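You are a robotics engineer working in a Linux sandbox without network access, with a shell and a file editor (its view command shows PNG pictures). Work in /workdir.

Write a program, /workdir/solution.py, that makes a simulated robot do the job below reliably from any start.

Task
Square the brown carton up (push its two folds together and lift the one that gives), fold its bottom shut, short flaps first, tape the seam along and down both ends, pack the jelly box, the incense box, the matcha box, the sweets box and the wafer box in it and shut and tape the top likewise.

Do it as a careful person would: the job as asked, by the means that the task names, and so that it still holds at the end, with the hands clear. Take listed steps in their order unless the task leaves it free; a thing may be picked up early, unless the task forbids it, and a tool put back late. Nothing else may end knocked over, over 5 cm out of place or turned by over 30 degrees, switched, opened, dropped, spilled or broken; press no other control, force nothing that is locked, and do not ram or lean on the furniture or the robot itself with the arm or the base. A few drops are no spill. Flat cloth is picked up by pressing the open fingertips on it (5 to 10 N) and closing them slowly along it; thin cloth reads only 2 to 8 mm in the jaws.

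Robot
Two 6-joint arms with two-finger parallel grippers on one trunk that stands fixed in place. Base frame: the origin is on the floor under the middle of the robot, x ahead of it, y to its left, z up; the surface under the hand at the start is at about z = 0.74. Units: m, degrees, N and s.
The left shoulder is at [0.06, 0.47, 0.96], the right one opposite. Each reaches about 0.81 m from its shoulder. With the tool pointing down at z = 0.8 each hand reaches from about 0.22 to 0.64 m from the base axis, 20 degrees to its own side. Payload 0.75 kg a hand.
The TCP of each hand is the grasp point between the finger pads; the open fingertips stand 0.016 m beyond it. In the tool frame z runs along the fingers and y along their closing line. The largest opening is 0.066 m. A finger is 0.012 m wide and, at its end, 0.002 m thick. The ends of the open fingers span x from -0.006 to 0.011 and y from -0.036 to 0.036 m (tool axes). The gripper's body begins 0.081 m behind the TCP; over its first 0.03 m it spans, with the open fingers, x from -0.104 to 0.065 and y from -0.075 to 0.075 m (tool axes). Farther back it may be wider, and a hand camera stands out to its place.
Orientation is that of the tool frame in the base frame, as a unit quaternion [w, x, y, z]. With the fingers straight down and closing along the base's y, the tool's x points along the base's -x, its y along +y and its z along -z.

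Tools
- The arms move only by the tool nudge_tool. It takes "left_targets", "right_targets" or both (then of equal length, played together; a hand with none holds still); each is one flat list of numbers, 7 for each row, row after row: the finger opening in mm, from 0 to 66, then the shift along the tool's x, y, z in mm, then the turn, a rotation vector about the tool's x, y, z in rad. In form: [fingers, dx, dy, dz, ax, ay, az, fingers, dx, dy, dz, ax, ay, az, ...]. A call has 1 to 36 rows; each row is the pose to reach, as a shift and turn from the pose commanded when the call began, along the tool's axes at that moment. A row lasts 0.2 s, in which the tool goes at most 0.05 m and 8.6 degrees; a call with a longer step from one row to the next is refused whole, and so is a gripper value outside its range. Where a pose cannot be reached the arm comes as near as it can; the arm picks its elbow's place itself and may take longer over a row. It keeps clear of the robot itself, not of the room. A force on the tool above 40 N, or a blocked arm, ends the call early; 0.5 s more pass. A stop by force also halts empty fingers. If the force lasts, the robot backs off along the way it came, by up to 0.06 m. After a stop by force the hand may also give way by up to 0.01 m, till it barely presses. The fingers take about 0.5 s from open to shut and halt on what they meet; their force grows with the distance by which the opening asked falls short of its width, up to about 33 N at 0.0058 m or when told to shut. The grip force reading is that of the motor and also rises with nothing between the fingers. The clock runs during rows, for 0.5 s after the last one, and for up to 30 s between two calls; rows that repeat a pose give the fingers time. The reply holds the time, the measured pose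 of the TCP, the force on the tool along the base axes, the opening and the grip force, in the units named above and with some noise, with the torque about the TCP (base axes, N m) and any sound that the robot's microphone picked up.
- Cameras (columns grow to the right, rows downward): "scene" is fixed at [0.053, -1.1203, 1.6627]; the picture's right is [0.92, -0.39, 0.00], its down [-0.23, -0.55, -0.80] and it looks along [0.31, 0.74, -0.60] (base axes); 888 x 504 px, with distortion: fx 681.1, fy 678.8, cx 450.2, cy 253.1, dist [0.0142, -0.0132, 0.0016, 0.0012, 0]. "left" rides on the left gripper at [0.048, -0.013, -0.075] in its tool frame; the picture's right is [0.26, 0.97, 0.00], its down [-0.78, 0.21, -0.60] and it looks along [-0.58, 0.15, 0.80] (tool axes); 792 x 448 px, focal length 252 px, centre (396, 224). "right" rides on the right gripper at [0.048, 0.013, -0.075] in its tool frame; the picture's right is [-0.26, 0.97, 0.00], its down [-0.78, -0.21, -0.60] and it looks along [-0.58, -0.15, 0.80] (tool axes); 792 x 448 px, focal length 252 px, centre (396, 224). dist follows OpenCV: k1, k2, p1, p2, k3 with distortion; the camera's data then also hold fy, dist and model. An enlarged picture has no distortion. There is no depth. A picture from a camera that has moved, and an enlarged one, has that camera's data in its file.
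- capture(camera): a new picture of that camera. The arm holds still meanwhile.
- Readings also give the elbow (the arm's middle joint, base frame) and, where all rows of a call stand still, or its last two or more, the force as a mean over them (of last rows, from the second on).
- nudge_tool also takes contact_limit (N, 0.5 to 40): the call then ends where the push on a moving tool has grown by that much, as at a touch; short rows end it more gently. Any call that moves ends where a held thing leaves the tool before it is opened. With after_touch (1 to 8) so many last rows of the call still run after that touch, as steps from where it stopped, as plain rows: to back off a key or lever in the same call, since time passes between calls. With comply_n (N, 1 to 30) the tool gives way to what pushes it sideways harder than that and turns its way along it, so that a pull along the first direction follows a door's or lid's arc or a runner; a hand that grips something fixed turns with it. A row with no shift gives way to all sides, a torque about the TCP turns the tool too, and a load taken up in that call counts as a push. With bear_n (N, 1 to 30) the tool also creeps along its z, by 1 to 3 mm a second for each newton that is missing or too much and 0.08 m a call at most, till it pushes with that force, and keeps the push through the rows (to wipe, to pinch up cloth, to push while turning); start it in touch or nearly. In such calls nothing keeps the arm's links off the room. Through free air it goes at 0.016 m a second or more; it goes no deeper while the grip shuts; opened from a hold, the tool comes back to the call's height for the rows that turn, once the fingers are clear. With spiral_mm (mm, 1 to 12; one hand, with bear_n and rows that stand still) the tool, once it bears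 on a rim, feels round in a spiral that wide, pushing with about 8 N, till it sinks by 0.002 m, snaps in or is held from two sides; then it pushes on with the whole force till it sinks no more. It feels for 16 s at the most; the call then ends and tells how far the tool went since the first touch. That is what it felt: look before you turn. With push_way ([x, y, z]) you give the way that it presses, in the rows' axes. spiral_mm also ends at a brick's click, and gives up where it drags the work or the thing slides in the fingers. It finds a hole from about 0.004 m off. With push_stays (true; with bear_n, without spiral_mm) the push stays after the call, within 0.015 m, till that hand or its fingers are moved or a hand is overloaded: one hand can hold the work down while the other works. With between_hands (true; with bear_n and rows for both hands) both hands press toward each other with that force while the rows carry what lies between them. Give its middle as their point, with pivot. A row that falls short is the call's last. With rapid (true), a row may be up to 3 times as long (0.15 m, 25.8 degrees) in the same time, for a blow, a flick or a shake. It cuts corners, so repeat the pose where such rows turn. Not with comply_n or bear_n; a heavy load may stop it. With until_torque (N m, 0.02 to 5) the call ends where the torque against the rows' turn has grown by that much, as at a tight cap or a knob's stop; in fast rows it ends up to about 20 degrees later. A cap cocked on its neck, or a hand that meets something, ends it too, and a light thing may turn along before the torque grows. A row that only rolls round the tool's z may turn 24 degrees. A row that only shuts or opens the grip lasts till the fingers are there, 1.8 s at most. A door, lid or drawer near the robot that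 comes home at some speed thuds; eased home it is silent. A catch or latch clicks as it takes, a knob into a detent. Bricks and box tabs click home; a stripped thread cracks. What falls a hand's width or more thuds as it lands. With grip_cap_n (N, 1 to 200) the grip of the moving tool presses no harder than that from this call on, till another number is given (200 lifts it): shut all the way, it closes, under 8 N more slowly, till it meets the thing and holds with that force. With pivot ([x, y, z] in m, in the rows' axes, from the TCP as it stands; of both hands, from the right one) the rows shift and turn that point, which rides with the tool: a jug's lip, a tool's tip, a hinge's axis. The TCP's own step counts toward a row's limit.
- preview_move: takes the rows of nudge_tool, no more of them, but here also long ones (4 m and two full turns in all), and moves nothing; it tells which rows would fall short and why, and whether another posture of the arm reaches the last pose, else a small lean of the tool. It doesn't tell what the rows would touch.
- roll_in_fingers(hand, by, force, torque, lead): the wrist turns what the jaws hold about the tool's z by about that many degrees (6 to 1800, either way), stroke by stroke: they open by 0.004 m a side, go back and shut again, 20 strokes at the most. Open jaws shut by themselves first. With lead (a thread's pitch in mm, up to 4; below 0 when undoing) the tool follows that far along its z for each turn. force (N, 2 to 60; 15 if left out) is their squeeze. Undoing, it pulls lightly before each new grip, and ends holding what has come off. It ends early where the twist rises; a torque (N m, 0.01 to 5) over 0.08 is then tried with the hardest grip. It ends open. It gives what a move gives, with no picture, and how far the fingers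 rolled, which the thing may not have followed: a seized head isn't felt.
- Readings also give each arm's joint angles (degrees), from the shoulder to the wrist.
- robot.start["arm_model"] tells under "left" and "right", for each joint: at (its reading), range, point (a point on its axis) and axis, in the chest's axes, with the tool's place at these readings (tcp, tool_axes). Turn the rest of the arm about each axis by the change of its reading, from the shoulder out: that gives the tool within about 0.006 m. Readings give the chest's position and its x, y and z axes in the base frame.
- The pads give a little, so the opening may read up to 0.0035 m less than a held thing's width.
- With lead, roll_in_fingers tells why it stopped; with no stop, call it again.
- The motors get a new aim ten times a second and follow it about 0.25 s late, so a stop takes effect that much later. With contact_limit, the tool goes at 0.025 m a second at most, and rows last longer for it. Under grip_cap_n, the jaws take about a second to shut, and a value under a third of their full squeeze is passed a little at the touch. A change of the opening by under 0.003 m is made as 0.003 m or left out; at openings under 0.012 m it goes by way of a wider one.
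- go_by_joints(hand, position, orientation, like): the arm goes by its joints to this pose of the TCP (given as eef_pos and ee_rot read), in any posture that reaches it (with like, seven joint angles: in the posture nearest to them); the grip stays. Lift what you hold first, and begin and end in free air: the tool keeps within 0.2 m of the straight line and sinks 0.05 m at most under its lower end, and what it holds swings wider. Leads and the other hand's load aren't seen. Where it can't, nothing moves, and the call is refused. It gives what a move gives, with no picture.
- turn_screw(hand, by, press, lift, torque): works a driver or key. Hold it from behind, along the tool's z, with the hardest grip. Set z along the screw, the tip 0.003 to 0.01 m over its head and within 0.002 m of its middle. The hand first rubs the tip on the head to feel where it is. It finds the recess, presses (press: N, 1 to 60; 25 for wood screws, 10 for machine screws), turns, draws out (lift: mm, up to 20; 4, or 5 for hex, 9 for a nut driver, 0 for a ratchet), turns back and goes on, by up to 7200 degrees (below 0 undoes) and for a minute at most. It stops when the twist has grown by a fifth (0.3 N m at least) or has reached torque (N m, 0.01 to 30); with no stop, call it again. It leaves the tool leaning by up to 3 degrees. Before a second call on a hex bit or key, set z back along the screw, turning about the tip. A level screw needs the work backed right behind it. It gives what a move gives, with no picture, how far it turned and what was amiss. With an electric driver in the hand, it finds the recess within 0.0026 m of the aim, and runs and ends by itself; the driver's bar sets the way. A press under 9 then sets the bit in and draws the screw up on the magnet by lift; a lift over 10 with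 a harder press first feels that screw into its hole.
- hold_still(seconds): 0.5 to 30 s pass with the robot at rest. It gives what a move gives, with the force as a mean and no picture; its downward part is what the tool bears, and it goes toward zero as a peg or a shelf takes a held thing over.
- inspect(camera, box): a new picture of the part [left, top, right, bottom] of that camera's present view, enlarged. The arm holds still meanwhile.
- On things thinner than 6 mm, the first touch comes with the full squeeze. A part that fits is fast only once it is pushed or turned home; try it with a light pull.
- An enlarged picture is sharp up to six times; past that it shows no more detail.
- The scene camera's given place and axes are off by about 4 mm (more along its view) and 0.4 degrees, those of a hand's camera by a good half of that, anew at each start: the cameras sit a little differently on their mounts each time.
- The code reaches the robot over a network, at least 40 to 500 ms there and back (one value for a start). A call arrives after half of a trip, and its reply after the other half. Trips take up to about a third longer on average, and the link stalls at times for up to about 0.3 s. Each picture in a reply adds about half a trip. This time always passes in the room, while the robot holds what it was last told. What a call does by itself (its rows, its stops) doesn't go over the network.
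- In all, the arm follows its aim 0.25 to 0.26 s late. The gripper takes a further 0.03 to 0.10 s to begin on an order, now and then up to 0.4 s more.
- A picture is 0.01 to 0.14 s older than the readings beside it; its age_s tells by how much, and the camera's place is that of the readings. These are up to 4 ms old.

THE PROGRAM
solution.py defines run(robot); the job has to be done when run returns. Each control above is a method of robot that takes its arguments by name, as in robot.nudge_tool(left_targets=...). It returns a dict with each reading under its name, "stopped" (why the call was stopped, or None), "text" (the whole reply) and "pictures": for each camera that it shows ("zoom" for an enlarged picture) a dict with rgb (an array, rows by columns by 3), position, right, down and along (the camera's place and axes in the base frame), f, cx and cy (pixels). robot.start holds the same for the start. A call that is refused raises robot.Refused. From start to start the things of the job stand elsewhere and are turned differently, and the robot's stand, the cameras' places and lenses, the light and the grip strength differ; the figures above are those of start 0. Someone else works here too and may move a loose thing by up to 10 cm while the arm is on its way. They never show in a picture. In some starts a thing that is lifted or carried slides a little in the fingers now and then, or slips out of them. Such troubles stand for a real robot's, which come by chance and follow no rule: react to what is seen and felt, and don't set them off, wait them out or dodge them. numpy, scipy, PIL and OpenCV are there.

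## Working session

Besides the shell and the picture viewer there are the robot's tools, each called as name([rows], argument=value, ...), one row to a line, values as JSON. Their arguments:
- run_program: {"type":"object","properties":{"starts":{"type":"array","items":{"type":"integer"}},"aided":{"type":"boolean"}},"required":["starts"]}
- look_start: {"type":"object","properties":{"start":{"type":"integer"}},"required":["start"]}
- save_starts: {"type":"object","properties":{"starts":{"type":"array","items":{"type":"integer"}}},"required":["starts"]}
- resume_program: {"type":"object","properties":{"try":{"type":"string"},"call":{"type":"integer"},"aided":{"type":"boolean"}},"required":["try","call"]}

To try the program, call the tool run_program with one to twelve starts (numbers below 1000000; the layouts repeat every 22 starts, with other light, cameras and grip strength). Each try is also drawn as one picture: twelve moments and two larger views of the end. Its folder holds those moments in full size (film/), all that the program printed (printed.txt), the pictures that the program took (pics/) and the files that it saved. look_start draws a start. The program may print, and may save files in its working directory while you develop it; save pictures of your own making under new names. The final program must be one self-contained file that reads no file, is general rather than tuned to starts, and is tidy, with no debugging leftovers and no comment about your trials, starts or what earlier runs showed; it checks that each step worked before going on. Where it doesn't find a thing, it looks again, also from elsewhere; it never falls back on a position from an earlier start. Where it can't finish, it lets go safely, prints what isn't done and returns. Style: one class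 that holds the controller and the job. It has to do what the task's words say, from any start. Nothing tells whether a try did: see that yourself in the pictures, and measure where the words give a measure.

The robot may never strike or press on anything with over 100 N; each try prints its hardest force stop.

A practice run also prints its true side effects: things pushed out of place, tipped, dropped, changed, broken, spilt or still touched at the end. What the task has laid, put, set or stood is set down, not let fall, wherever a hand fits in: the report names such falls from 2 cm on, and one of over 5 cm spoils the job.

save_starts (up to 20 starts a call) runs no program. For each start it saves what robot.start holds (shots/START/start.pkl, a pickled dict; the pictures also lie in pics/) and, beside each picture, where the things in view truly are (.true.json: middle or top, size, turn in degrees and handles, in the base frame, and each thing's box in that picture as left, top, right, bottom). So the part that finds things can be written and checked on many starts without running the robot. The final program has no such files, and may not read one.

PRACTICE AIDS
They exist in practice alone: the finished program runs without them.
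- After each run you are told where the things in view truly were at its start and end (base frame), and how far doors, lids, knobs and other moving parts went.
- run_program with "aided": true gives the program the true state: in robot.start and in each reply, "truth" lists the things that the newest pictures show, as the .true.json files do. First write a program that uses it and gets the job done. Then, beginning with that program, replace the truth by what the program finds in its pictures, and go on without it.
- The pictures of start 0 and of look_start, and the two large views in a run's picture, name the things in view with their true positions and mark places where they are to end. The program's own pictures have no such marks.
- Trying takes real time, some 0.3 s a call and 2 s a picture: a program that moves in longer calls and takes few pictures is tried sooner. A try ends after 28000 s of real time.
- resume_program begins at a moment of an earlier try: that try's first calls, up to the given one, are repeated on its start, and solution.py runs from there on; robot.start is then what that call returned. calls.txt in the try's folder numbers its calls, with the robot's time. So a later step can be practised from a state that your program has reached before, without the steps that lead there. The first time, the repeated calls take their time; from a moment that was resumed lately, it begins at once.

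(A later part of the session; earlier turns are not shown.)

run_program(starts=[100,101,102,103,104,105,106,107,108,109])

```text
start 100: the program ran to its end; ended at 551 s after 153 calls; force stops 0; side effects: none; picture: runs/112_start100/film.png
truly, at the start (base frame, m): brown carton middle [0.458, -0.192, 0.742], turned -92.0 degrees; jelly box middle [0.417, 0.186, 0.756], turned -50.0 degrees; brown carton inside top [0.413, -0.191, 0.818], turned -92.0 degrees; incense box middle [0.368, 0.019, 0.754], turned -76.0 degrees; matcha box middle [0.46, 0.045, 0.759], turned -43.0 degrees; sweets box middle [0.553, -0.03, 0.756], turned -88.0 degrees; wafer box middle [0.563, 0.191, 0.758], turned 15.0 degrees; brown carton front bottom flap middle [0.369, -0.189, 0.742], turned to 0.0 degrees (shut 90.0, open 0.0); brown carton left bottom flap middle [0.374, -0.154, 0.748], turned to 0.0 degrees (shut 90.0, open 0.0); brown carton back bottom flap middle [0.363, -0.339, 0.751], turned to 0.0 degrees (shut 90.0, open 0.0); brown carton left wall middle [0.459, -0.157, 0.748], turned to 2.0 degrees (shut 90.0, open 0.0); brown carton back wall middle [0.452, -0.342, 0.751], turned to 178.0 degrees (shut 90.0, open 0.0); brown carton right bottom flap middle [0.366, -0.374, 0.744], turned to -0.0 degrees (shut 90.0, open 0.0); brown carton right wall middle [0.451, -0.377, 0.744], turned to 2.0 degrees (shut 90.0, open 0.0); brown carton left top flap middle [0.544, -0.16, 0.748], turned to 0.0 degrees (shut 90.0, open 0.0); brown carton front top flap middle [0.547, -0.196, 0.742], turned to 0.0 degrees (shut 90.0, open 0.0)
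truly, at the end (base frame, m): brown carton inside top [0.413, -0.191, 0.818], turned -92.0 degrees; incense box middle [0.368, 0.019, 0.754], turned -76.0 degrees; matcha box middle [0.46, 0.045, 0.759], turned -43.0 degrees; sweets box middle [0.553, -0.03, 0.756], turned -88.0 degrees; brown carton right bottom flap middle [0.366, -0.374, 0.744], turned to -0.0 degrees (shut 90.0, open 0.0); brown carton back bottom flap middle [0.363, -0.339, 0.751], turned to 0.0 degrees (shut 90.0, open 0.0); brown carton right wall middle [0.451, -0.377, 0.744], turned to 2.0 degrees (shut 90.0, open 0.0); red tape gun middle [0.479, -0.575, 0.769], turned 19.0 degrees; brown carton back wall middle [0.452, -0.342, 0.751], turned to 178.0 degrees (shut 90.0, open 0.0); brown carton right top flap middle [0.536, -0.38, 0.744], turned to -0.0 degrees (shut 90.0, open 0.0); brown carton back top flap middle [0.541, -0.345, 0.751], turned to 0.0 degrees (shut 90.0, open 0.0); brown carton front bottom flap middle [0.369, -0.189, 0.742], turned to 0.0 degrees (shut 90.0, open 0.0); brown carton left bottom flap middle [0.374, -0.154, 0.748], turned to 0.0 degrees (shut 90.0, open 0.0)
truly, parts that move: brown carton front bottom flap turns from 90 (shut) to 0 (open) degrees: 0 at the start, 0 to 0 on the way, 0 at the end; brown carton left bottom flap turns from 90 (shut) to 0 (open) degrees: 0 at the start, 0 to 0 on the way, 0 at the end; brown carton back bottom flap turns from 90 (shut) to 0 (open) degrees: 0 at the start, 0 to 0 on the way, 0 at the end; brown carton left wall turns from 90 (shut) to 0 (open) degrees: 2 at the start, 2 to 2 on the way, 2 at the end; brown carton back wall turns from 90 (shut) to 0 (open) degrees: 178 at the start, 178 to 178 on the way,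 178 at the end; brown carton right bottom flap turns from 90 (shut) to 0 (open) degrees: -0 at the start, -0 to -0 on the way, -0 at the end; brown carton right wall turns from 90 (shut) to 0 (open) degrees: 2 at the start, 2 to 2 on the way, 2 at the end; brown carton left top flap turns from 90 (shut) to 0 (open) degrees: 0 at the start, 0 to 0 on the way, 0 at the end
Trouble: the left camera did not see the flat carton often enough
Trouble: the left camera did not see the flat carton often enough
Trouble: the left camera did not see the flat carton often enough
Not done: finding the carton, finding the boxes and the tape gun, setting the boxes aside, squaring the carton up, folding the bottom shut, taping the bottom, turning the carton over, packing the boxes, folding the top shut, taping the top

start 101: the program ran to its end; ended at 2084 s after 662 calls; force stops 0; side effects: none; picture: runs/112_start101/film.png
truly, at the start (base frame, m): brown carton middle [0.449, -0.159, 0.742], turned -80.0 degrees; jelly box middle [0.337, 0.113, 0.756], turned 77.0 degrees; brown carton inside top [0.405, -0.167, 0.818], turned -80.0 degrees; incense box middle [0.508, 0.117, 0.754], turned 34.0 degrees; matcha box middle [0.62, -0.046, 0.759], turned -27.0 degrees; sweets box middle [0.473, 0.242, 0.756], turned 141.0 degrees; wafer box middle [0.676, 0.133, 0.758], turned -119.0 degrees; brown carton left bottom flap middle [0.359, -0.139, 0.748], turned to 0.0 degrees (shut 90.0, open 0.0); brown carton front bottom flap middle [0.361, -0.174, 0.742], turned to 0.0 degrees (shut 90.0, open 0.0); brown carton left wall middle [0.443, -0.125, 0.748], turned to 2.0 degrees (shut 90.0, open 0.0); brown carton back bottom flap middle [0.386, -0.322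, 0.751], turned to 0.0 degrees (shut 90.0, open 0.0); brown carton left top flap middle [0.527, -0.11, 0.748], turned to 0.0 degrees (shut 90.0, open 0.0); brown carton back wall middle [0.474, -0.307, 0.751], turned to 178.0 degrees (shut 90.0, open 0.0); brown carton right bottom flap middle [0.396, -0.356, 0.744], turned to -0.0 degrees (shut 90.0, open 0.0); brown carton front top flap middle [0.536, -0.144, 0.742], turned to 0.0 degrees (shut 90.0, open 0.0); brown carton right wall middle [0.48, -0.342, 0.744], turned to 2.0 degrees (shut 90.0, open 0.0)
truly, at the end (base frame, m): brown carton middle [0.338, -0.193, 0.792], turned 143.0 degrees; brown carton front top flap middle [0.361, -0.163, 0.843], turned to 90.3 degrees (shut 90.0, open 0.0); brown carton left top flap middle [0.44, -0.176, 0.839], turned to 90.0 degrees (shut 90.0, open 0.0); brown carton left wall middle [0.471, -0.198, 0.792], turned to 87.7 degrees (shut 90.0, open 0.0); brown carton back top flap middle [0.403, -0.098, 0.843], turned to 90.3 degrees (shut 90.0, open 0.0); brown carton right top flap middle [0.324, -0.084, 0.839], turned to 90.0 degrees (shut 90.0, open 0.0)
truly, parts that move: brown carton left bottom flap turns from 90 (shut) to 0 (open) degrees: 0 at the start, 0 to 131.9 on the way, 89.7 at the end; brown carton front bottom flap turns from 90 (shut) to 0 (open) degrees: 0 at the start, 0 to 90.3 on the way, 90 at the end; brown carton left wall turns from 90 (shut) to 0 (open) degrees: 2 at the start, 2 to 135 on the way, 87.7 at the end; brown carton back bottom flap turns from 90 (shut) to 0 (open) degrees: 0 at the start, -0.3 to 90.6 on the way, 90 at the end; brown carton left top flap turns from 90 (shut) to 0 (open) degrees: 0 at the start, 0 to 130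 on the way, 90 at the end; brown carton back wall turns from 90 (shut) to 0 (open) degrees: 178 at the start, 45 to 178 on the way, 92.3 at the end; brown carton right bottom flap turns from 90 (shut) to 0 (open) degrees: -0 at the start, -0 to 131.5 on the way, 89.7 at the end; brown carton front top flap turns from 90 (shut) to 0 (open) degrees: 0 at the start, -58.2 to 90.4 on the way, 90.3 at the end
Trouble: a move was cut short: stopped in row 1 (left hand): the held thing left the tool; the commanded pose is now the measured one
The carton is packed and taped.

start 102: the program ran to its end; ended at 1892 s after 600 calls; force stops 0; side effects: none; picture: runs/112_start102/film.png
truly, at the start (base frame, m): brown carton middle [0.42, -0.18, 0.742], turned -26.0 degrees; jelly box middle [0.441, 0.271, 0.756], turned 109.0 degrees; brown carton inside top [0.4, -0.22, 0.818], turned -26.0 degrees; incense box middle [0.447, 0.106, 0.754], turned 65.0 degrees; matcha box middle [0.539, 0.003, 0.759], turned 89.0 degrees; sweets box middle [0.338, 0.059, 0.756], turned 96.0 degrees; wafer box middle [0.629, 0.096, 0.758], turned -97.0 degrees; brown carton left bottom flap middle [0.351, -0.241, 0.748], turned to 0.0 degrees (shut 90.0, open 0.0); brown carton front bottom flap middle [0.381, -0.26, 0.742], turned to 0.0 degrees (shut 90.0, open 0.0); brown carton left wall middle [0.388, -0.165, 0.748], turned to 2.0 degrees (shut 90.0, open 0.0); brown carton left top flap middle [0.426, -0.089, 0.748], turned to 0.0 degrees (shut 90.0, open 0.0); brown carton back bottom flap middle [0.516, -0.326, 0.751], turned to 0.0 degrees (shut 90.0, open 0.0); brown carton front top flap middle [0.459, -0.101, 0.742], turned to 0.0 degrees (shut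 90.0, open 0.0); brown carton back wall middle [0.555, -0.246, 0.751], turned to 178.0 degrees (shut 90.0, open 0.0); brown carton back top flap middle [0.594, -0.166, 0.751], turned to 0.0 degrees (shut 90.0, open 0.0); brown carton right top flap middle [0.624, -0.185, 0.744], turned to -0.0 degrees (shut 90.0, open 0.0)
truly, at the end (base frame, m): brown carton middle [0.342, -0.199, 0.792], turned 141.0 degrees; brown carton front top flap middle [0.366, -0.17, 0.843], turned to 90.1 degrees (shut 90.0, open 0.0); brown carton left top flap middle [0.445, -0.185, 0.839], turned to 90.0 degrees (shut 90.0, open 0.0); red tape gun middle [0.534, -0.506, 0.769], turned -12.0 degrees; brown carton left wall middle [0.475, -0.208, 0.792], turned to 87.6 degrees (shut 90.0, open 0.0); brown carton back top flap middle [0.41, -0.106, 0.843], turned to 90.3 degrees (shut 90.0, open 0.0); brown carton right top flap middle [0.332, -0.09, 0.839], turned to 90.0 degrees (shut 90.0, open 0.0)
truly, parts that move: brown carton left bottom flap turns from 90 (shut) to 0 (open) degrees: 0 at the start, 0 to 131.9 on the way, 89.7 at the end; brown carton front bottom flap turns from 90 (shut) to 0 (open) degrees: 0 at the start, 0 to 90.3 on the way, 90 at the end; brown carton left wall turns from 90 (shut) to 0 (open) degrees: 2 at the start, 2 to 135 on the way, 87.6 at the end; brown carton left top flap turns from 90 (shut) to 0 (open) degrees: 0 at the start, 0 to 130.9 on the way, 90 at the end; brown carton back bottom flap turns from 90 (shut) to 0 (open) degrees: 0 at the start, -0.7 to 90.5 on the way, 90 at the end; brown carton front top flap turns from 90 (shut) to 0 (open) degrees: 0 at the start, -59.7 to 90.5 on the way, 90.1 at the end; brown carton back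 wall turns from 90 (shut) to 0 (open) degrees: 178 at the start, 45 to 178 on the way, 92.4 at the end; brown carton back top flap turns from 90 (shut) to 0 (open) degrees: 0 at the start, -58.5 to 90.3 on the way, 90.3 at the end
The carton is packed and taped.

start 103: the program ran to its end; ended at 2104 s after 684 calls; force stops 0; side effects: none; picture: runs/112_start103/film.png
truly, at the start (base frame, m): brown carton middle [0.5, -0.251, 0.742], turned -110.0 degrees; jelly box middle [0.365, 0.073, 0.756], turned 101.0 degrees; brown carton inside top [0.458, -0.235, 0.818], turned -110.0 degrees; incense box middle [0.451, 0.033, 0.754], turned 68.0 degrees; matcha box middle [0.56, 0.214, 0.759], turned 2.0 degrees; sweets box middle [0.532, 0.071, 0.756], turned -98.0 degrees; wafer box middle [0.572, -0.06, 0.758], turned 12.0 degrees; brown carton front bottom flap middle [0.416, -0.22, 0.742], turned to 0.0 degrees (shut 90.0, open 0.0); brown carton left bottom flap middle [0.432, -0.188, 0.748], turned to 0.0 degrees (shut 90.0, open 0.0); brown carton back bottom flap middle [0.365, -0.361, 0.751], turned to 0.0 degrees (shut 90.0, open 0.0); brown carton left wall middle [0.512, -0.218, 0.748], turned to 2.0 degrees (shut 90.0, open 0.0); brown carton back wall middle [0.448, -0.391, 0.751], turned to 178.0 degrees (shut 90.0, open 0.0); brown carton left top flap middle [0.592, -0.247, 0.748], turned to 0.0 degrees (shut 90.0, open 0.0); brown carton front top flap middle [0.583, -0.281, 0.742], turned to 0.0 degrees (shut 90.0, open 0.0); brown carton back top flap middle [0.532, -0.422, 0.751], turned to 0.0 degrees (shut 90.0, open 0.0)
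truly, at the end (base frame, m): brown carton middle [0.341, -0.194, 0.792], turned 142.0 degrees; brown carton front top flap middle [0.365, -0.164, 0.843], turned to 90.2 degrees (shut 90.0, open 0.0); brown carton left top flap middle [0.444, -0.178, 0.839], turned to 90.0 degrees (shut 90.0, open 0.0); brown carton left wall middle [0.475, -0.201, 0.792], turned to 88.6 degrees (shut 90.0, open 0.0); brown carton back top flap middle [0.409, -0.101, 0.843], turned to 90.3 degrees (shut 90.0, open 0.0); brown carton right top flap middle [0.329, -0.086, 0.839], turned to 90.0 degrees (shut 90.0, open 0.0)
truly, parts that move: brown carton front bottom flap turns from 90 (shut) to 0 (open) degrees: 0 at the start, 0 to 90.3 on the way, 90 at the end; brown carton left bottom flap turns from 90 (shut) to 0 (open) degrees: 0 at the start, -1.3 to 131.9 on the way, 89.7 at the end; brown carton back bottom flap turns from 90 (shut) to 0 (open) degrees: 0 at the start, -0.8 to 90.9 on the way, 90 at the end; brown carton left wall turns from 90 (shut) to 0 (open) degrees: 2 at the start, 2 to 135 on the way, 88.6 at the end; brown carton back wall turns from 90 (shut) to 0 (open) degrees: 178 at the start, 45 to 178 on the way, 91.4 at the end; brown carton left top flap turns from 90 (shut) to 0 (open) degrees: 0 at the start, 0 to 129.4 on the way, 90 at the end; brown carton front top flap turns from 90 (shut) to 0 (open) degrees: 0 at the start, -59 to 90.6 on the way, 90.2 at the end; brown carton back top flap turns from 90 (shut) to 0 (open) degrees: 0 at the start, -60.2 to 90.3 on the way, 90.3 at the end
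Trouble: the tape gun is not where it was
Trouble: the tape gun is not where it was
The carton is packed and taped.

start 104: the program ran to its end; ended at 1933 s after 609 calls; force stops 0; side effects: none; picture: runs/112_start104/film.png
truly, at the start (base frame, m): jelly box middle [0.346, 0.121, 0.756], turned 69.0 degrees; brown carton inside top [0.514, -0.244, 0.818], turned -124.0 degrees; incense box middle [0.316, -0.09, 0.754], turned 41.0 degrees; matcha box middle [0.631, 0.083, 0.759], turned 175.0 degrees; sweets box middle [0.406, -0.034, 0.756], turned 86.0 degrees; wafer box middle [0.497, 0.187, 0.758], turned 53.0 degrees; brown carton back bottom flap middle [0.395, -0.344, 0.751], turned to 0.0 degrees (shut 90.0, open 0.0); brown carton front bottom flap middle [0.478, -0.219, 0.742], turned to 0.0 degrees (shut 90.0, open 0.0); brown carton left bottom flap middle [0.5, -0.192, 0.748], turned to 0.0 degrees (shut 90.0, open 0.0); brown carton right bottom flap middle [0.378, -0.376, 0.744], turned to -0.0 degrees (shut 90.0, open 0.0); brown carton back wall middle [0.469, -0.393, 0.751], turned to 178.0 degrees (shut 90.0, open 0.0); brown carton left wall middle [0.571, -0.239, 0.748], turned to 2.0 degrees (shut 90.0, open 0.0); brown carton back top flap middle [0.543, -0.443, 0.751], turned to 0.0 degrees (shut 90.0, open 0.0); brown carton front top flap middle [0.626, -0.318, 0.742], turned to 0.0 degrees (shut 90.0, open 0.0); brown carton left top flap middle [0.642, -0.286, 0.748], turned to 0.0 degrees (shut 90.0, open 0.0); red tape gun middle [0.487, -0.633, 0.769], turned 5.0 degrees
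truly, at the end (base frame, m): brown carton middle [0.339, -0.197, 0.792], turned 141.0 degrees; brown carton front top flap middle [0.363, -0.168, 0.843], turned to 90.2 degrees (shut 90.0, open 0.0); brown carton left top flap middle [0.442, -0.183, 0.839], turned to 90.0 degrees (shut 90.0, open 0.0); red tape gun middle [0.489, -0.635, 0.769], turned 5.0 degrees; brown carton left wall middle [0.472, -0.206, 0.792], turned to 87.7 degrees (shut 90.0, open 0.0); brown carton back top flap middle [0.407, -0.104, 0.843], turned to 90.3 degrees (shut 90.0, open 0.0); brown carton right top flap middle [0.329, -0.088, 0.839], turned to 90.0 degrees (shut 90.0, open 0.0)
truly, parts that move: brown carton back bottom flap turns from 90 (shut) to 0 (open) degrees: 0 at the start, -0.8 to 90.5 on the way, 90 at the end; brown carton front bottom flap turns from 90 (shut) to 0 (open) degrees: 0 at the start, 0 to 90.3 on the way, 90 at the end; brown carton left bottom flap turns from 90 (shut) to 0 (open) degrees: 0 at the start, 0 to 130.2 on the way, 89.7 at the end; brown carton right bottom flap turns from 90 (shut) to 0 (open) degrees: -0 at the start, -0 to 129.5 on the way, 89.7 at the end; brown carton back wall turns from 90 (shut) to 0 (open) degrees: 178 at the start, 45 to 178 on the way, 92.3 at the end; brown carton left wall turns from 90 (shut) to 0 (open) degrees: 2 at the start, 2 to 135 on the way, 87.7 at the end; brown carton back top flap turns from 90 (shut) to 0 (open) degrees: 0 at the start, -58.7 to 90.3 on the way, 90.3 at the end; brown carton front top flap turns from 90 (shut) to 0 (open) degrees: 0 at the start, -57.6 to 90.5 on the way, 90.2 at the end
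The carton is packed and taped.

start 105: the program ran to its end; ended at 2180 s after 675 calls; force stops 0; side effects: none; picture: runs/112_start105/film.png
truly, at the start (base frame, m): brown carton middle [0.457, -0.268, 0.742], turned -83.0 degrees; jelly box middle [0.366, 0.119, 0.756], turned -16.0 degrees; brown carton inside top [0.413, -0.273, 0.818], turned -83.0 degrees; incense box middle [0.347, -0.042, 0.754], turned -117.0 degrees; matcha box middle [0.563, -0.019, 0.759], turned 17.0 degrees; sweets box middle [0.595, 0.108, 0.756], turned -162.0 degrees; wafer box middle [0.455, -0.047, 0.758], turned -106.0 degrees; brown carton back bottom flap middle [0.386, -0.427, 0.751], turned to 0.0 degrees (shut 90.0, open 0.0); brown carton back wall middle [0.474, -0.417, 0.751], turned to 178.0 degrees (shut 90.0, open 0.0); brown carton back top flap middle [0.563, -0.407, 0.751], turned to 0.0 degrees (shut 90.0, open 0.0); brown carton front bottom flap middle [0.369, -0.278, 0.742], turned to 0.0 degrees (shut 90.0, open 0.0); brown carton left bottom flap middle [0.369, -0.243, 0.748], turned to 0.0 degrees (shut 90.0, open 0.0); brown carton left wall middle [0.453, -0.233, 0.748], turned to 2.0 degrees (shut 90.0, open 0.0); brown carton front top flap middle [0.545, -0.258, 0.742], turned to 0.0 degrees (shut 90.0, open 0.0); red tape gun middle [0.406, -0.671, 0.769], turned 8.0 degrees; brown carton left top flap middle [0.537, -0.223, 0.748], turned to 0.0 degrees (shut 90.0, open 0.0)
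truly, at the end (base frame, m): brown carton middle [0.337, -0.197, 0.792], turned 141.0 degrees; red tape gun middle [0.406, -0.675, 0.769], turned 8.0 degrees; brown carton front top flap middle [0.361, -0.167, 0.843], turned to 90.3 degrees (shut 90.0, open 0.0); brown carton left top flap middle [0.439, -0.183, 0.839], turned to 90.0 degrees (shut 90.0, open 0.0); brown carton left wall middle [0.47, -0.205, 0.792], turned to 87.6 degrees (shut 90.0, open 0.0); brown carton back top flap middle [0.405, -0.103, 0.843], turned to 90.3 degrees (shut 90.0, open 0.0); brown carton right top flap middle [0.326, -0.088, 0.839], turned to 90.0 degrees (shut 90.0, open 0.0)
truly, parts that move: brown carton back bottom flap turns from 90 (shut) to 0 (open) degrees: 0 at the start, -0.8 to 90.6 on the way, 90 at the end; brown carton back wall turns from 90 (shut) to 0 (open) degrees: 178 at the start, 45 to 178 on the way, 92.4 at the end; brown carton back top flap turns from 90 (shut) to 0 (open) degrees: 0 at the start, -59.9 to 90.3 on the way, 90.3 at the end; brown carton front bottom flap turns from 90 (shut) to 0 (open) degrees: 0 at the start, -0.6 to 90.3 on the way, 90 at the end; brown carton left bottom flap turns from 90 (shut) to 0 (open) degrees: 0 at the start, 0 to 131.7 on the way, 89.7 at the end; brown carton left wall turns from 90 (shut) to 0 (open) degrees: 2 at the start, 2 to 135 on the way, 87.6 at the end; brown carton front top flap turns from 90 (shut) to 0 (open) degrees: 0 at the start, -59.6 to 90.4 on the way, 90.3 at the end; brown carton left top flap turns from 90 (shut) to 0 (open) degrees: 0 at the start, 0 to 130.9 on the way, 90 at the end
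The carton is packed and taped.

start 106: the program ran to its end; ended at 1975 s after 651 calls; force stops 0; side effects: none; picture: runs/112_start106/film.png
truly, at the start (base frame, m): brown carton middle [0.39, -0.235, 0.742], turned -85.0 degrees; jelly box middle [0.334, 0.024, 0.756], turned 118.0 degrees; brown carton inside top [0.345, -0.239, 0.818], turned -85.0 degrees; incense box middle [0.428, 0.042, 0.754], turned 82.0 degrees; matcha box middle [0.529, -0.043, 0.759], turned 0.0 degrees; sweets box middle [0.491, 0.171, 0.756], turned -58.0 degrees; wafer box middle [0.613, -0.172, 0.758], turned -11.0 degrees; brown carton back wall middle [0.403, -0.385, 0.751], turned to 178.0 degrees (shut 90.0, open 0.0); brown carton back top flap middle [0.492, -0.377, 0.751], turned to 0.0 degrees (shut 90.0, open 0.0); brown carton back bottom flap middle [0.315, -0.393, 0.751], turned to 0.0 degrees (shut 90.0, open 0.0); brown carton front top flap middle [0.478, -0.227, 0.742], turned to 0.0 degrees (shut 90.0, open 0.0); brown carton left wall middle [0.386, -0.2, 0.748], turned to 2.0 degrees (shut 90.0, open 0.0); brown carton front bottom flap middle [0.301, -0.243, 0.742], turned to 0.0 degrees (shut 90.0, open 0.0); brown carton left top flap middle [0.471, -0.193, 0.748], turned to 0.0 degrees (shut 90.0, open 0.0); brown carton left bottom flap middle [0.302, -0.208, 0.748], turned to 0.0 degrees (shut 90.0, open 0.0); red tape gun middle [0.614, -0.628, 0.769], turned 12.0 degrees
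truly, at the end (base frame, m): brown carton middle [0.343, -0.2, 0.792], turned 141.0 degrees; brown carton front top flap middle [0.367, -0.17, 0.843], turned to 90.3 degrees (shut 90.0, open 0.0); brown carton left top flap middle [0.446, -0.185, 0.839], turned to 90.0 degrees (shut 90.0, open 0.0); brown carton left wall middle [0.477, -0.208, 0.792], turned to 88.2 degrees (shut 90.0, open 0.0); brown carton back top flap middle [0.412, -0.107, 0.843], turned to 90.3 degrees (shut 90.0, open 0.0); brown carton right top flap middle [0.332, -0.091, 0.839], turned to 90.0 degrees (shut 90.0, open 0.0)
truly, parts that move: brown carton back wall turns from 90 (shut) to 0 (open) degrees: 178 at the start, 45 to 178 on the way, 91.8 at the end; brown carton back top flap turns from 90 (shut) to 0 (open) degrees: 0 at the start, -59.8 to 90.3 on the way, 90.3 at the end; brown carton back bottom flap turns from 90 (shut) to 0 (open) degrees: 0 at the start, -1.1 to 90.7 on the way, 90 at the end; brown carton front top flap turns from 90 (shut) to 0 (open) degrees: 0 at the start, -57.4 to 90.6 on the way, 90.3 at the end; brown carton left wall turns from 90 (shut) to 0 (open) degrees: 2 at the start, 2 to 135 on the way, 88.2 at the end; brown carton front bottom flap turns from 90 (shut) to 0 (open) degrees: 0 at the start, 0 to 90.3 on the way, 90 at the end; brown carton left top flap turns from 90 (shut) to 0 (open) degrees: 0 at the start, 0 to 131.4 on the way, 90 at the end; brown carton left bottom flap turns from 90 (shut) to 0 (open) degrees: 0 at the start, -1 to 132 on the way, 89.7 at the end
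The carton is packed and taped.

start 107: the program ran to its end; ended at 1888 s after 651 calls; force stops 0; side effects: none; picture: runs/112_start107/film.png
truly, at the start (base frame, m): jelly box middle [0.307, 0.017, 0.756], turned -176.0 degrees; brown carton inside top [0.503, -0.173, 0.818], turned -87.0 degrees; incense box middle [0.45, 0.241, 0.754], turned -75.0 degrees; matcha box middle [0.369, 0.098, 0.759], turned -84.0 degrees; sweets box middle [0.471, 0.059, 0.756], turned -29.0 degrees; wafer box middle [0.609, 0.055, 0.758], turned 171.0 degrees; brown carton front bottom flap middle [0.458, -0.175, 0.742], turned to 0.0 degrees (shut 90.0, open 0.0); brown carton back bottom flap middle [0.466, -0.325, 0.751], turned to 0.0 degrees (shut 90.0, open 0.0); brown carton left bottom flap middle [0.46, -0.14, 0.748], turned to 0.0 degrees (shut 90.0, open 0.0); brown carton right bottom flap middle [0.472, -0.36, 0.744], turned to -0.0 degrees (shut 90.0, open 0.0); brown carton back wall middle [0.555, -0.32, 0.751], turned to 178.0 degrees (shut 90.0, open 0.0); brown carton left wall middle [0.545, -0.135, 0.748], turned to 2.0 degrees (shut 90.0, open 0.0); red tape gun middle [0.506, -0.5, 0.769], turned 5.0 degrees; brown carton left top flap middle [0.63, -0.131, 0.748], turned to 0.0 degrees (shut 90.0, open 0.0); brown carton front top flap middle [0.636, -0.165, 0.742], turned to 0.0 degrees (shut 90.0, open 0.0); brown carton back top flap middle [0.644, -0.315, 0.751], turned to 0.0 degrees (shut 90.0, open 0.0)
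truly, at the end (base frame, m): brown carton middle [0.344, -0.191, 0.792], turned 142.0 degrees; red tape gun middle [0.509, -0.506, 0.769], turned 5.0 degrees; brown carton front top flap middle [0.368, -0.161, 0.843], turned to 89.6 degrees (shut 90.0, open 0.0); brown carton left top flap middle [0.446, -0.176, 0.839], turned to 90.0 degrees (shut 90.0, open 0.0); brown carton left wall middle [0.477, -0.198, 0.792], turned to 87.6 degrees (shut 90.0, open 0.0); brown carton back top flap middle [0.411, -0.097, 0.843], turned to 90.3 degrees (shut 90.0, open 0.0); brown carton right top flap middle [0.332, -0.083, 0.839], turned to 90.0 degrees (shut 90.0, open 0.0); brown carton front bottom flap middle [0.368, -0.161, 0.742], turned to 90.0 degrees (shut 90.0, open 0.0)
truly, parts that move: brown carton front bottom flap turns from 90 (shut) to 0 (open) degrees: 0 at the start, -0.3 to 90.3 on the way, 90 at the end; brown carton back bottom flap turns from 90 (shut) to 0 (open) degrees: 0 at the start, -0.7 to 90.6 on the way, 90 at the end; brown carton left bottom flap turns from 90 (shut) to 0 (open) degrees: 0 at the start, 0 to 132 on the way, 89.7 at the end; brown carton right bottom flap turns from 90 (shut) to 0 (open) degrees: -0 at the start, -0 to 131.8 on the way, 89.7 at the end; brown carton back wall turns from 90 (shut) to 0 (open) degrees: 178 at the start, 45 to 178 on the way, 92.4 at the end; brown carton left wall turns from 90 (shut) to 0 (open) degrees: 2 at the start, 2 to 135 on the way, 87.6 at the end; brown carton left top flap turns from 90 (shut) to 0 (open) degrees: 0 at the start, 0 to 129.4 on the way, 90 at the end; brown carton front top flap turns from 90 (shut) to 0 (open) degrees: 0 at the start, -60.1 to 90.5 on the way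, 89.6 at the end
The carton is packed and taped.

start 108: the program ran to its end; ended at 1831 s after 604 calls; force stops 0; side effects: none; picture: runs/112_start108/film.png
truly, at the start (base frame, m): brown carton middle [0.456, -0.223, 0.742], turned -79.0 degrees; jelly box middle [0.516, 0.104, 0.756], turned -107.0 degrees; brown carton inside top [0.412, -0.231, 0.818], turned -79.0 degrees; incense box middle [0.291, -0.075, 0.754], turned -147.0 degrees; matcha box middle [0.566, 0.245, 0.759], turned -94.0 degrees; sweets box middle [0.428, 0.02, 0.756], turned 81.0 degrees; wafer box middle [0.366, 0.119, 0.758], turned 175.0 degrees; brown carton left bottom flap middle [0.366, -0.204, 0.748], turned to 0.0 degrees (shut 90.0, open 0.0); brown carton front bottom flap middle [0.369, -0.239, 0.742], turned to 0.0 degrees (shut 90.0, open 0.0); brown carton left wall middle [0.45, -0.188, 0.748], turned to 2.0 degrees (shut 90.0, open 0.0); brown carton back bottom flap middle [0.397, -0.387, 0.751], turned to 0.0 degrees (shut 90.0, open 0.0); brown carton left top flap middle [0.533, -0.173, 0.748], turned to 0.0 degrees (shut 90.0, open 0.0); brown carton front top flap middle [0.543, -0.206, 0.742], turned to 0.0 degrees (shut 90.0, open 0.0); brown carton back wall middle [0.484, -0.37, 0.751], turned to 178.0 degrees (shut 90.0, open 0.0); brown carton back top flap middle [0.571, -0.354, 0.751], turned to 0.0 degrees (shut 90.0, open 0.0)
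truly, at the end (base frame, m): brown carton middle [0.335, -0.194, 0.792], turned 139.0 degrees; red tape gun middle [0.464, -0.609, 0.769], turned -8.0 degrees; brown carton front top flap middle [0.36, -0.166, 0.844], turned to 89.3 degrees (shut 90.0, open 0.0); brown carton left top flap middle [0.438, -0.184, 0.839], turned to 90.0 degrees (shut 90.0, open 0.0); brown carton left wall middle [0.468, -0.209, 0.792], turned to 87.6 degrees (shut 90.0, open 0.0); brown carton back top flap middle [0.407, -0.104, 0.843], turned to 90.3 degrees (shut 90.0, open 0.0); brown carton right top flap middle [0.329, -0.085, 0.839], turned to 90.0 degrees (shut 90.0, open 0.0)
truly, parts that move: brown carton left bottom flap turns from 90 (shut) to 0 (open) degrees: 0 at the start, 0 to 132.2 on the way, 89.7 at the end; brown carton front bottom flap turns from 90 (shut) to 0 (open) degrees: 0 at the start, 0 to 90.3 on the way, 90 at the end; brown carton left wall turns from 90 (shut) to 0 (open) degrees: 2 at the start, 2 to 135 on the way, 87.6 at the end; brown carton back bottom flap turns from 90 (shut) to 0 (open) degrees: 0 at the start, -0.8 to 90.6 on the way, 90 at the end; brown carton left top flap turns from 90 (shut) to 0 (open) degrees: 0 at the start, 0 to 130.5 on the way, 90 at the end; brown carton front top flap turns from 90 (shut) to 0 (open) degrees: 0 at the start, -60 to 90.5 on the way, 89.3 at the end; brown carton back wall turns from 90 (shut) to 0 (open) degrees: 178 at the start, 45 to 178 on the way, 92.4 at the end; brown carton back top flap turns from 90 (shut) to 0 (open) degrees: 0 at the start, -59.8 to 90.3 on the way, 90.3 at the end
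The carton is packed and taped.

start 109: the program ran to its end; ended at 2762 s after 876 calls; force stops 0; side effects: none; picture: runs/112_start109/film.png
truly, at the start (base frame, m): brown carton middle [0.441, -0.224, 0.742], turned -60.0 degrees; jelly box middle [0.389, 0.048, 0.756], turned 77.0 degrees; brown carton inside top [0.402, -0.246, 0.818], turned -60.0 degrees; incense box middle [0.494, 0.033, 0.754], turned -37.0 degrees; matcha box middle [0.399, 0.214, 0.759], turned 65.0 degrees; sweets box middle [0.599, 0.142, 0.756], turned -47.0 degrees; wafer box middle [0.591, -0.085, 0.758], turned 105.0 degrees; brown carton back bottom flap middle [0.438, -0.399, 0.751], turned to 0.0 degrees (shut 90.0, open 0.0); brown carton back wall middle [0.515, -0.355, 0.751], turned to 178.0 degrees (shut 90.0, open 0.0); brown carton right bottom flap middle [0.459, -0.427, 0.744], turned to -0.0 degrees (shut 90.0, open 0.0); brown carton right wall middle [0.533, -0.385, 0.744], turned to 2.0 degrees (shut 90.0, open 0.0); brown carton front bottom flap middle [0.364, -0.268, 0.742], turned to 0.0 degrees (shut 90.0, open 0.0); brown carton left bottom flap middle [0.35, -0.236, 0.748], turned to 0.0 degrees (shut 90.0, open 0.0); brown carton left wall middle [0.423, -0.194, 0.748], turned to 2.0 degrees (shut 90.0, open 0.0); brown carton back top flap middle [0.592, -0.31, 0.751], turned to 0.0 degrees (shut 90.0, open 0.0); brown carton right top flap middle [0.606, -0.343, 0.744], turned to -0.0 degrees (shut 90.0, open 0.0)
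truly, at the end (base frame, m): brown carton middle [0.338, -0.192, 0.792], turned 142.0 degrees; red tape gun middle [0.505, -0.577, 0.769], turned 14.0 degrees; brown carton front top flap middle [0.362, -0.162, 0.844], turned to 88.1 degrees (shut 90.0, open 0.0); brown carton left top flap middle [0.441, -0.176, 0.839], turned to 89.7 degrees (shut 90.0, open 0.0); brown carton left wall middle [0.472, -0.198, 0.792], turned to 87.6 degrees (shut 90.0, open 0.0); brown carton back top flap middle [0.405, -0.097, 0.843], turned to 90.0 degrees (shut 90.0, open 0.0); brown carton right top flap middle [0.326, -0.083, 0.839], turned to 89.7 degrees (shut 90.0, open 0.0)
truly, parts that move: brown carton back bottom flap turns from 90 (shut) to 0 (open) degrees: 0 at the start, 0 to 90.6 on the way, 89.9 at the end; brown carton back wall turns from 90 (shut) to 0 (open) degrees: 178 at the start, 45 to 178 on the way, 92.4 at the end; brown carton right bottom flap turns from 90 (shut) to 0 (open) degrees: -0 at the start, -0 to 131.3 on the way, 89.7 at the end; brown carton right wall turns from 90 (shut) to 0 (open) degrees: 2 at the start, 2 to 135 on the way, 87.6 at the end; brown carton front bottom flap turns from 90 (shut) to 0 (open) degrees: 0 at the start, 0 to 90.3 on the way, 90 at the end; brown carton left bottom flap turns from 90 (shut) to 0 (open) degrees: 0 at the start, 0 to 132.1 on the way, 89.7 at the end; brown carton left wall turns from 90 (shut) to 0 (open) degrees: 2 at the start, 2 to 135 on the way, 87.6 at the end; brown carton back top flap turns from 90 (shut) to 0 (open) degrees: 0 at the start, -60.6 to 90.3 on the way, 90 at the end
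Trouble: the left hand cannot reach [0.602 0.136 0.84 ]
Trouble: the jelly box was not found
Trouble: the matcha box was not found
Trouble: the matcha box was not found
Trouble: the sweets box was not found
The carton is packed and taped.
```

```bash
cd /workdir && ls runs/112_start100 runs/112_start100/pics | head -90; head -20 runs/112_start100/calls.txt | cut -c1-200; cat runs/112_start100/pics/*002*.json | head -50
```

```text
runs/112_start100:
calls.txt
film
film.png
pics
printed.txt
solution.py

runs/112_start100/pics:
000_left.json
000_left.png
000_right.json
000_right.png
000_scene.json
000_scene.png
007_scene.json
007_scene.png
011_left.json
011_left.png
014_left.json
014_left.png
017_left.json
017_left.png
020_left.json
020_left.png
023_left.json
023_left.png
026_left.json
026_left.png
030_left.json
030_left.png
033_left.json
033_left.png
037_left.json
037_left.png
043_right.json
043_right.png
046_right.json
046_right.png
049_right.json
049_right.png
052_right.json
052_right.png
054_right.json
054_right.png
061_right.json
061_right.png
064_right.json
064_right.png
068_right.json
068_right.png
072_right.json
072_right.png
079_scene.json
079_scene.png
083_left.json
083_left.png
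085_left.json
085_left.png
087_left.json
087_left.png
090_left.json
090_left.png
094_left.json
094_left.png
096_left.json
096_left.png
098_left.json
098_left.png
101_left.json
101_left.png
104_left.json
104_left.png
112_right.json
112_right.png
115_right.json
115_right.png
117_right.json
117_right.png
119_right.json
119_right.png
122_right.json
122_right.png
124_right.json
124_right.png
129_right.json
129_right.png
131_right.json
131_right.png
133_right.json
1 5.6 s nudge_tool
2 6.6 s go_by_joints
3 10.3 s nudge_tool
4 11.4 s go_by_joints
5 11.7 s capture
6 16.7 s nudge_tool
7 24.0 s nudge_tool
8 24.3 s capture
9 29.4 s nudge_tool
10 29.8 s capture
11 35.1 s nudge_tool
12 35.4 s capture
13 43.7 s nudge_tool
14 44.1 s capture
15 49.1 s nudge_tool
16 49.6 s capture
17 54.3 s nudge_tool
18 54.6 s capture
19 63.0 s nudge_tool
20 64.4 s nudge_toolcat: 'runs/112_start100/pics/*002*.json': No such file or directory
```

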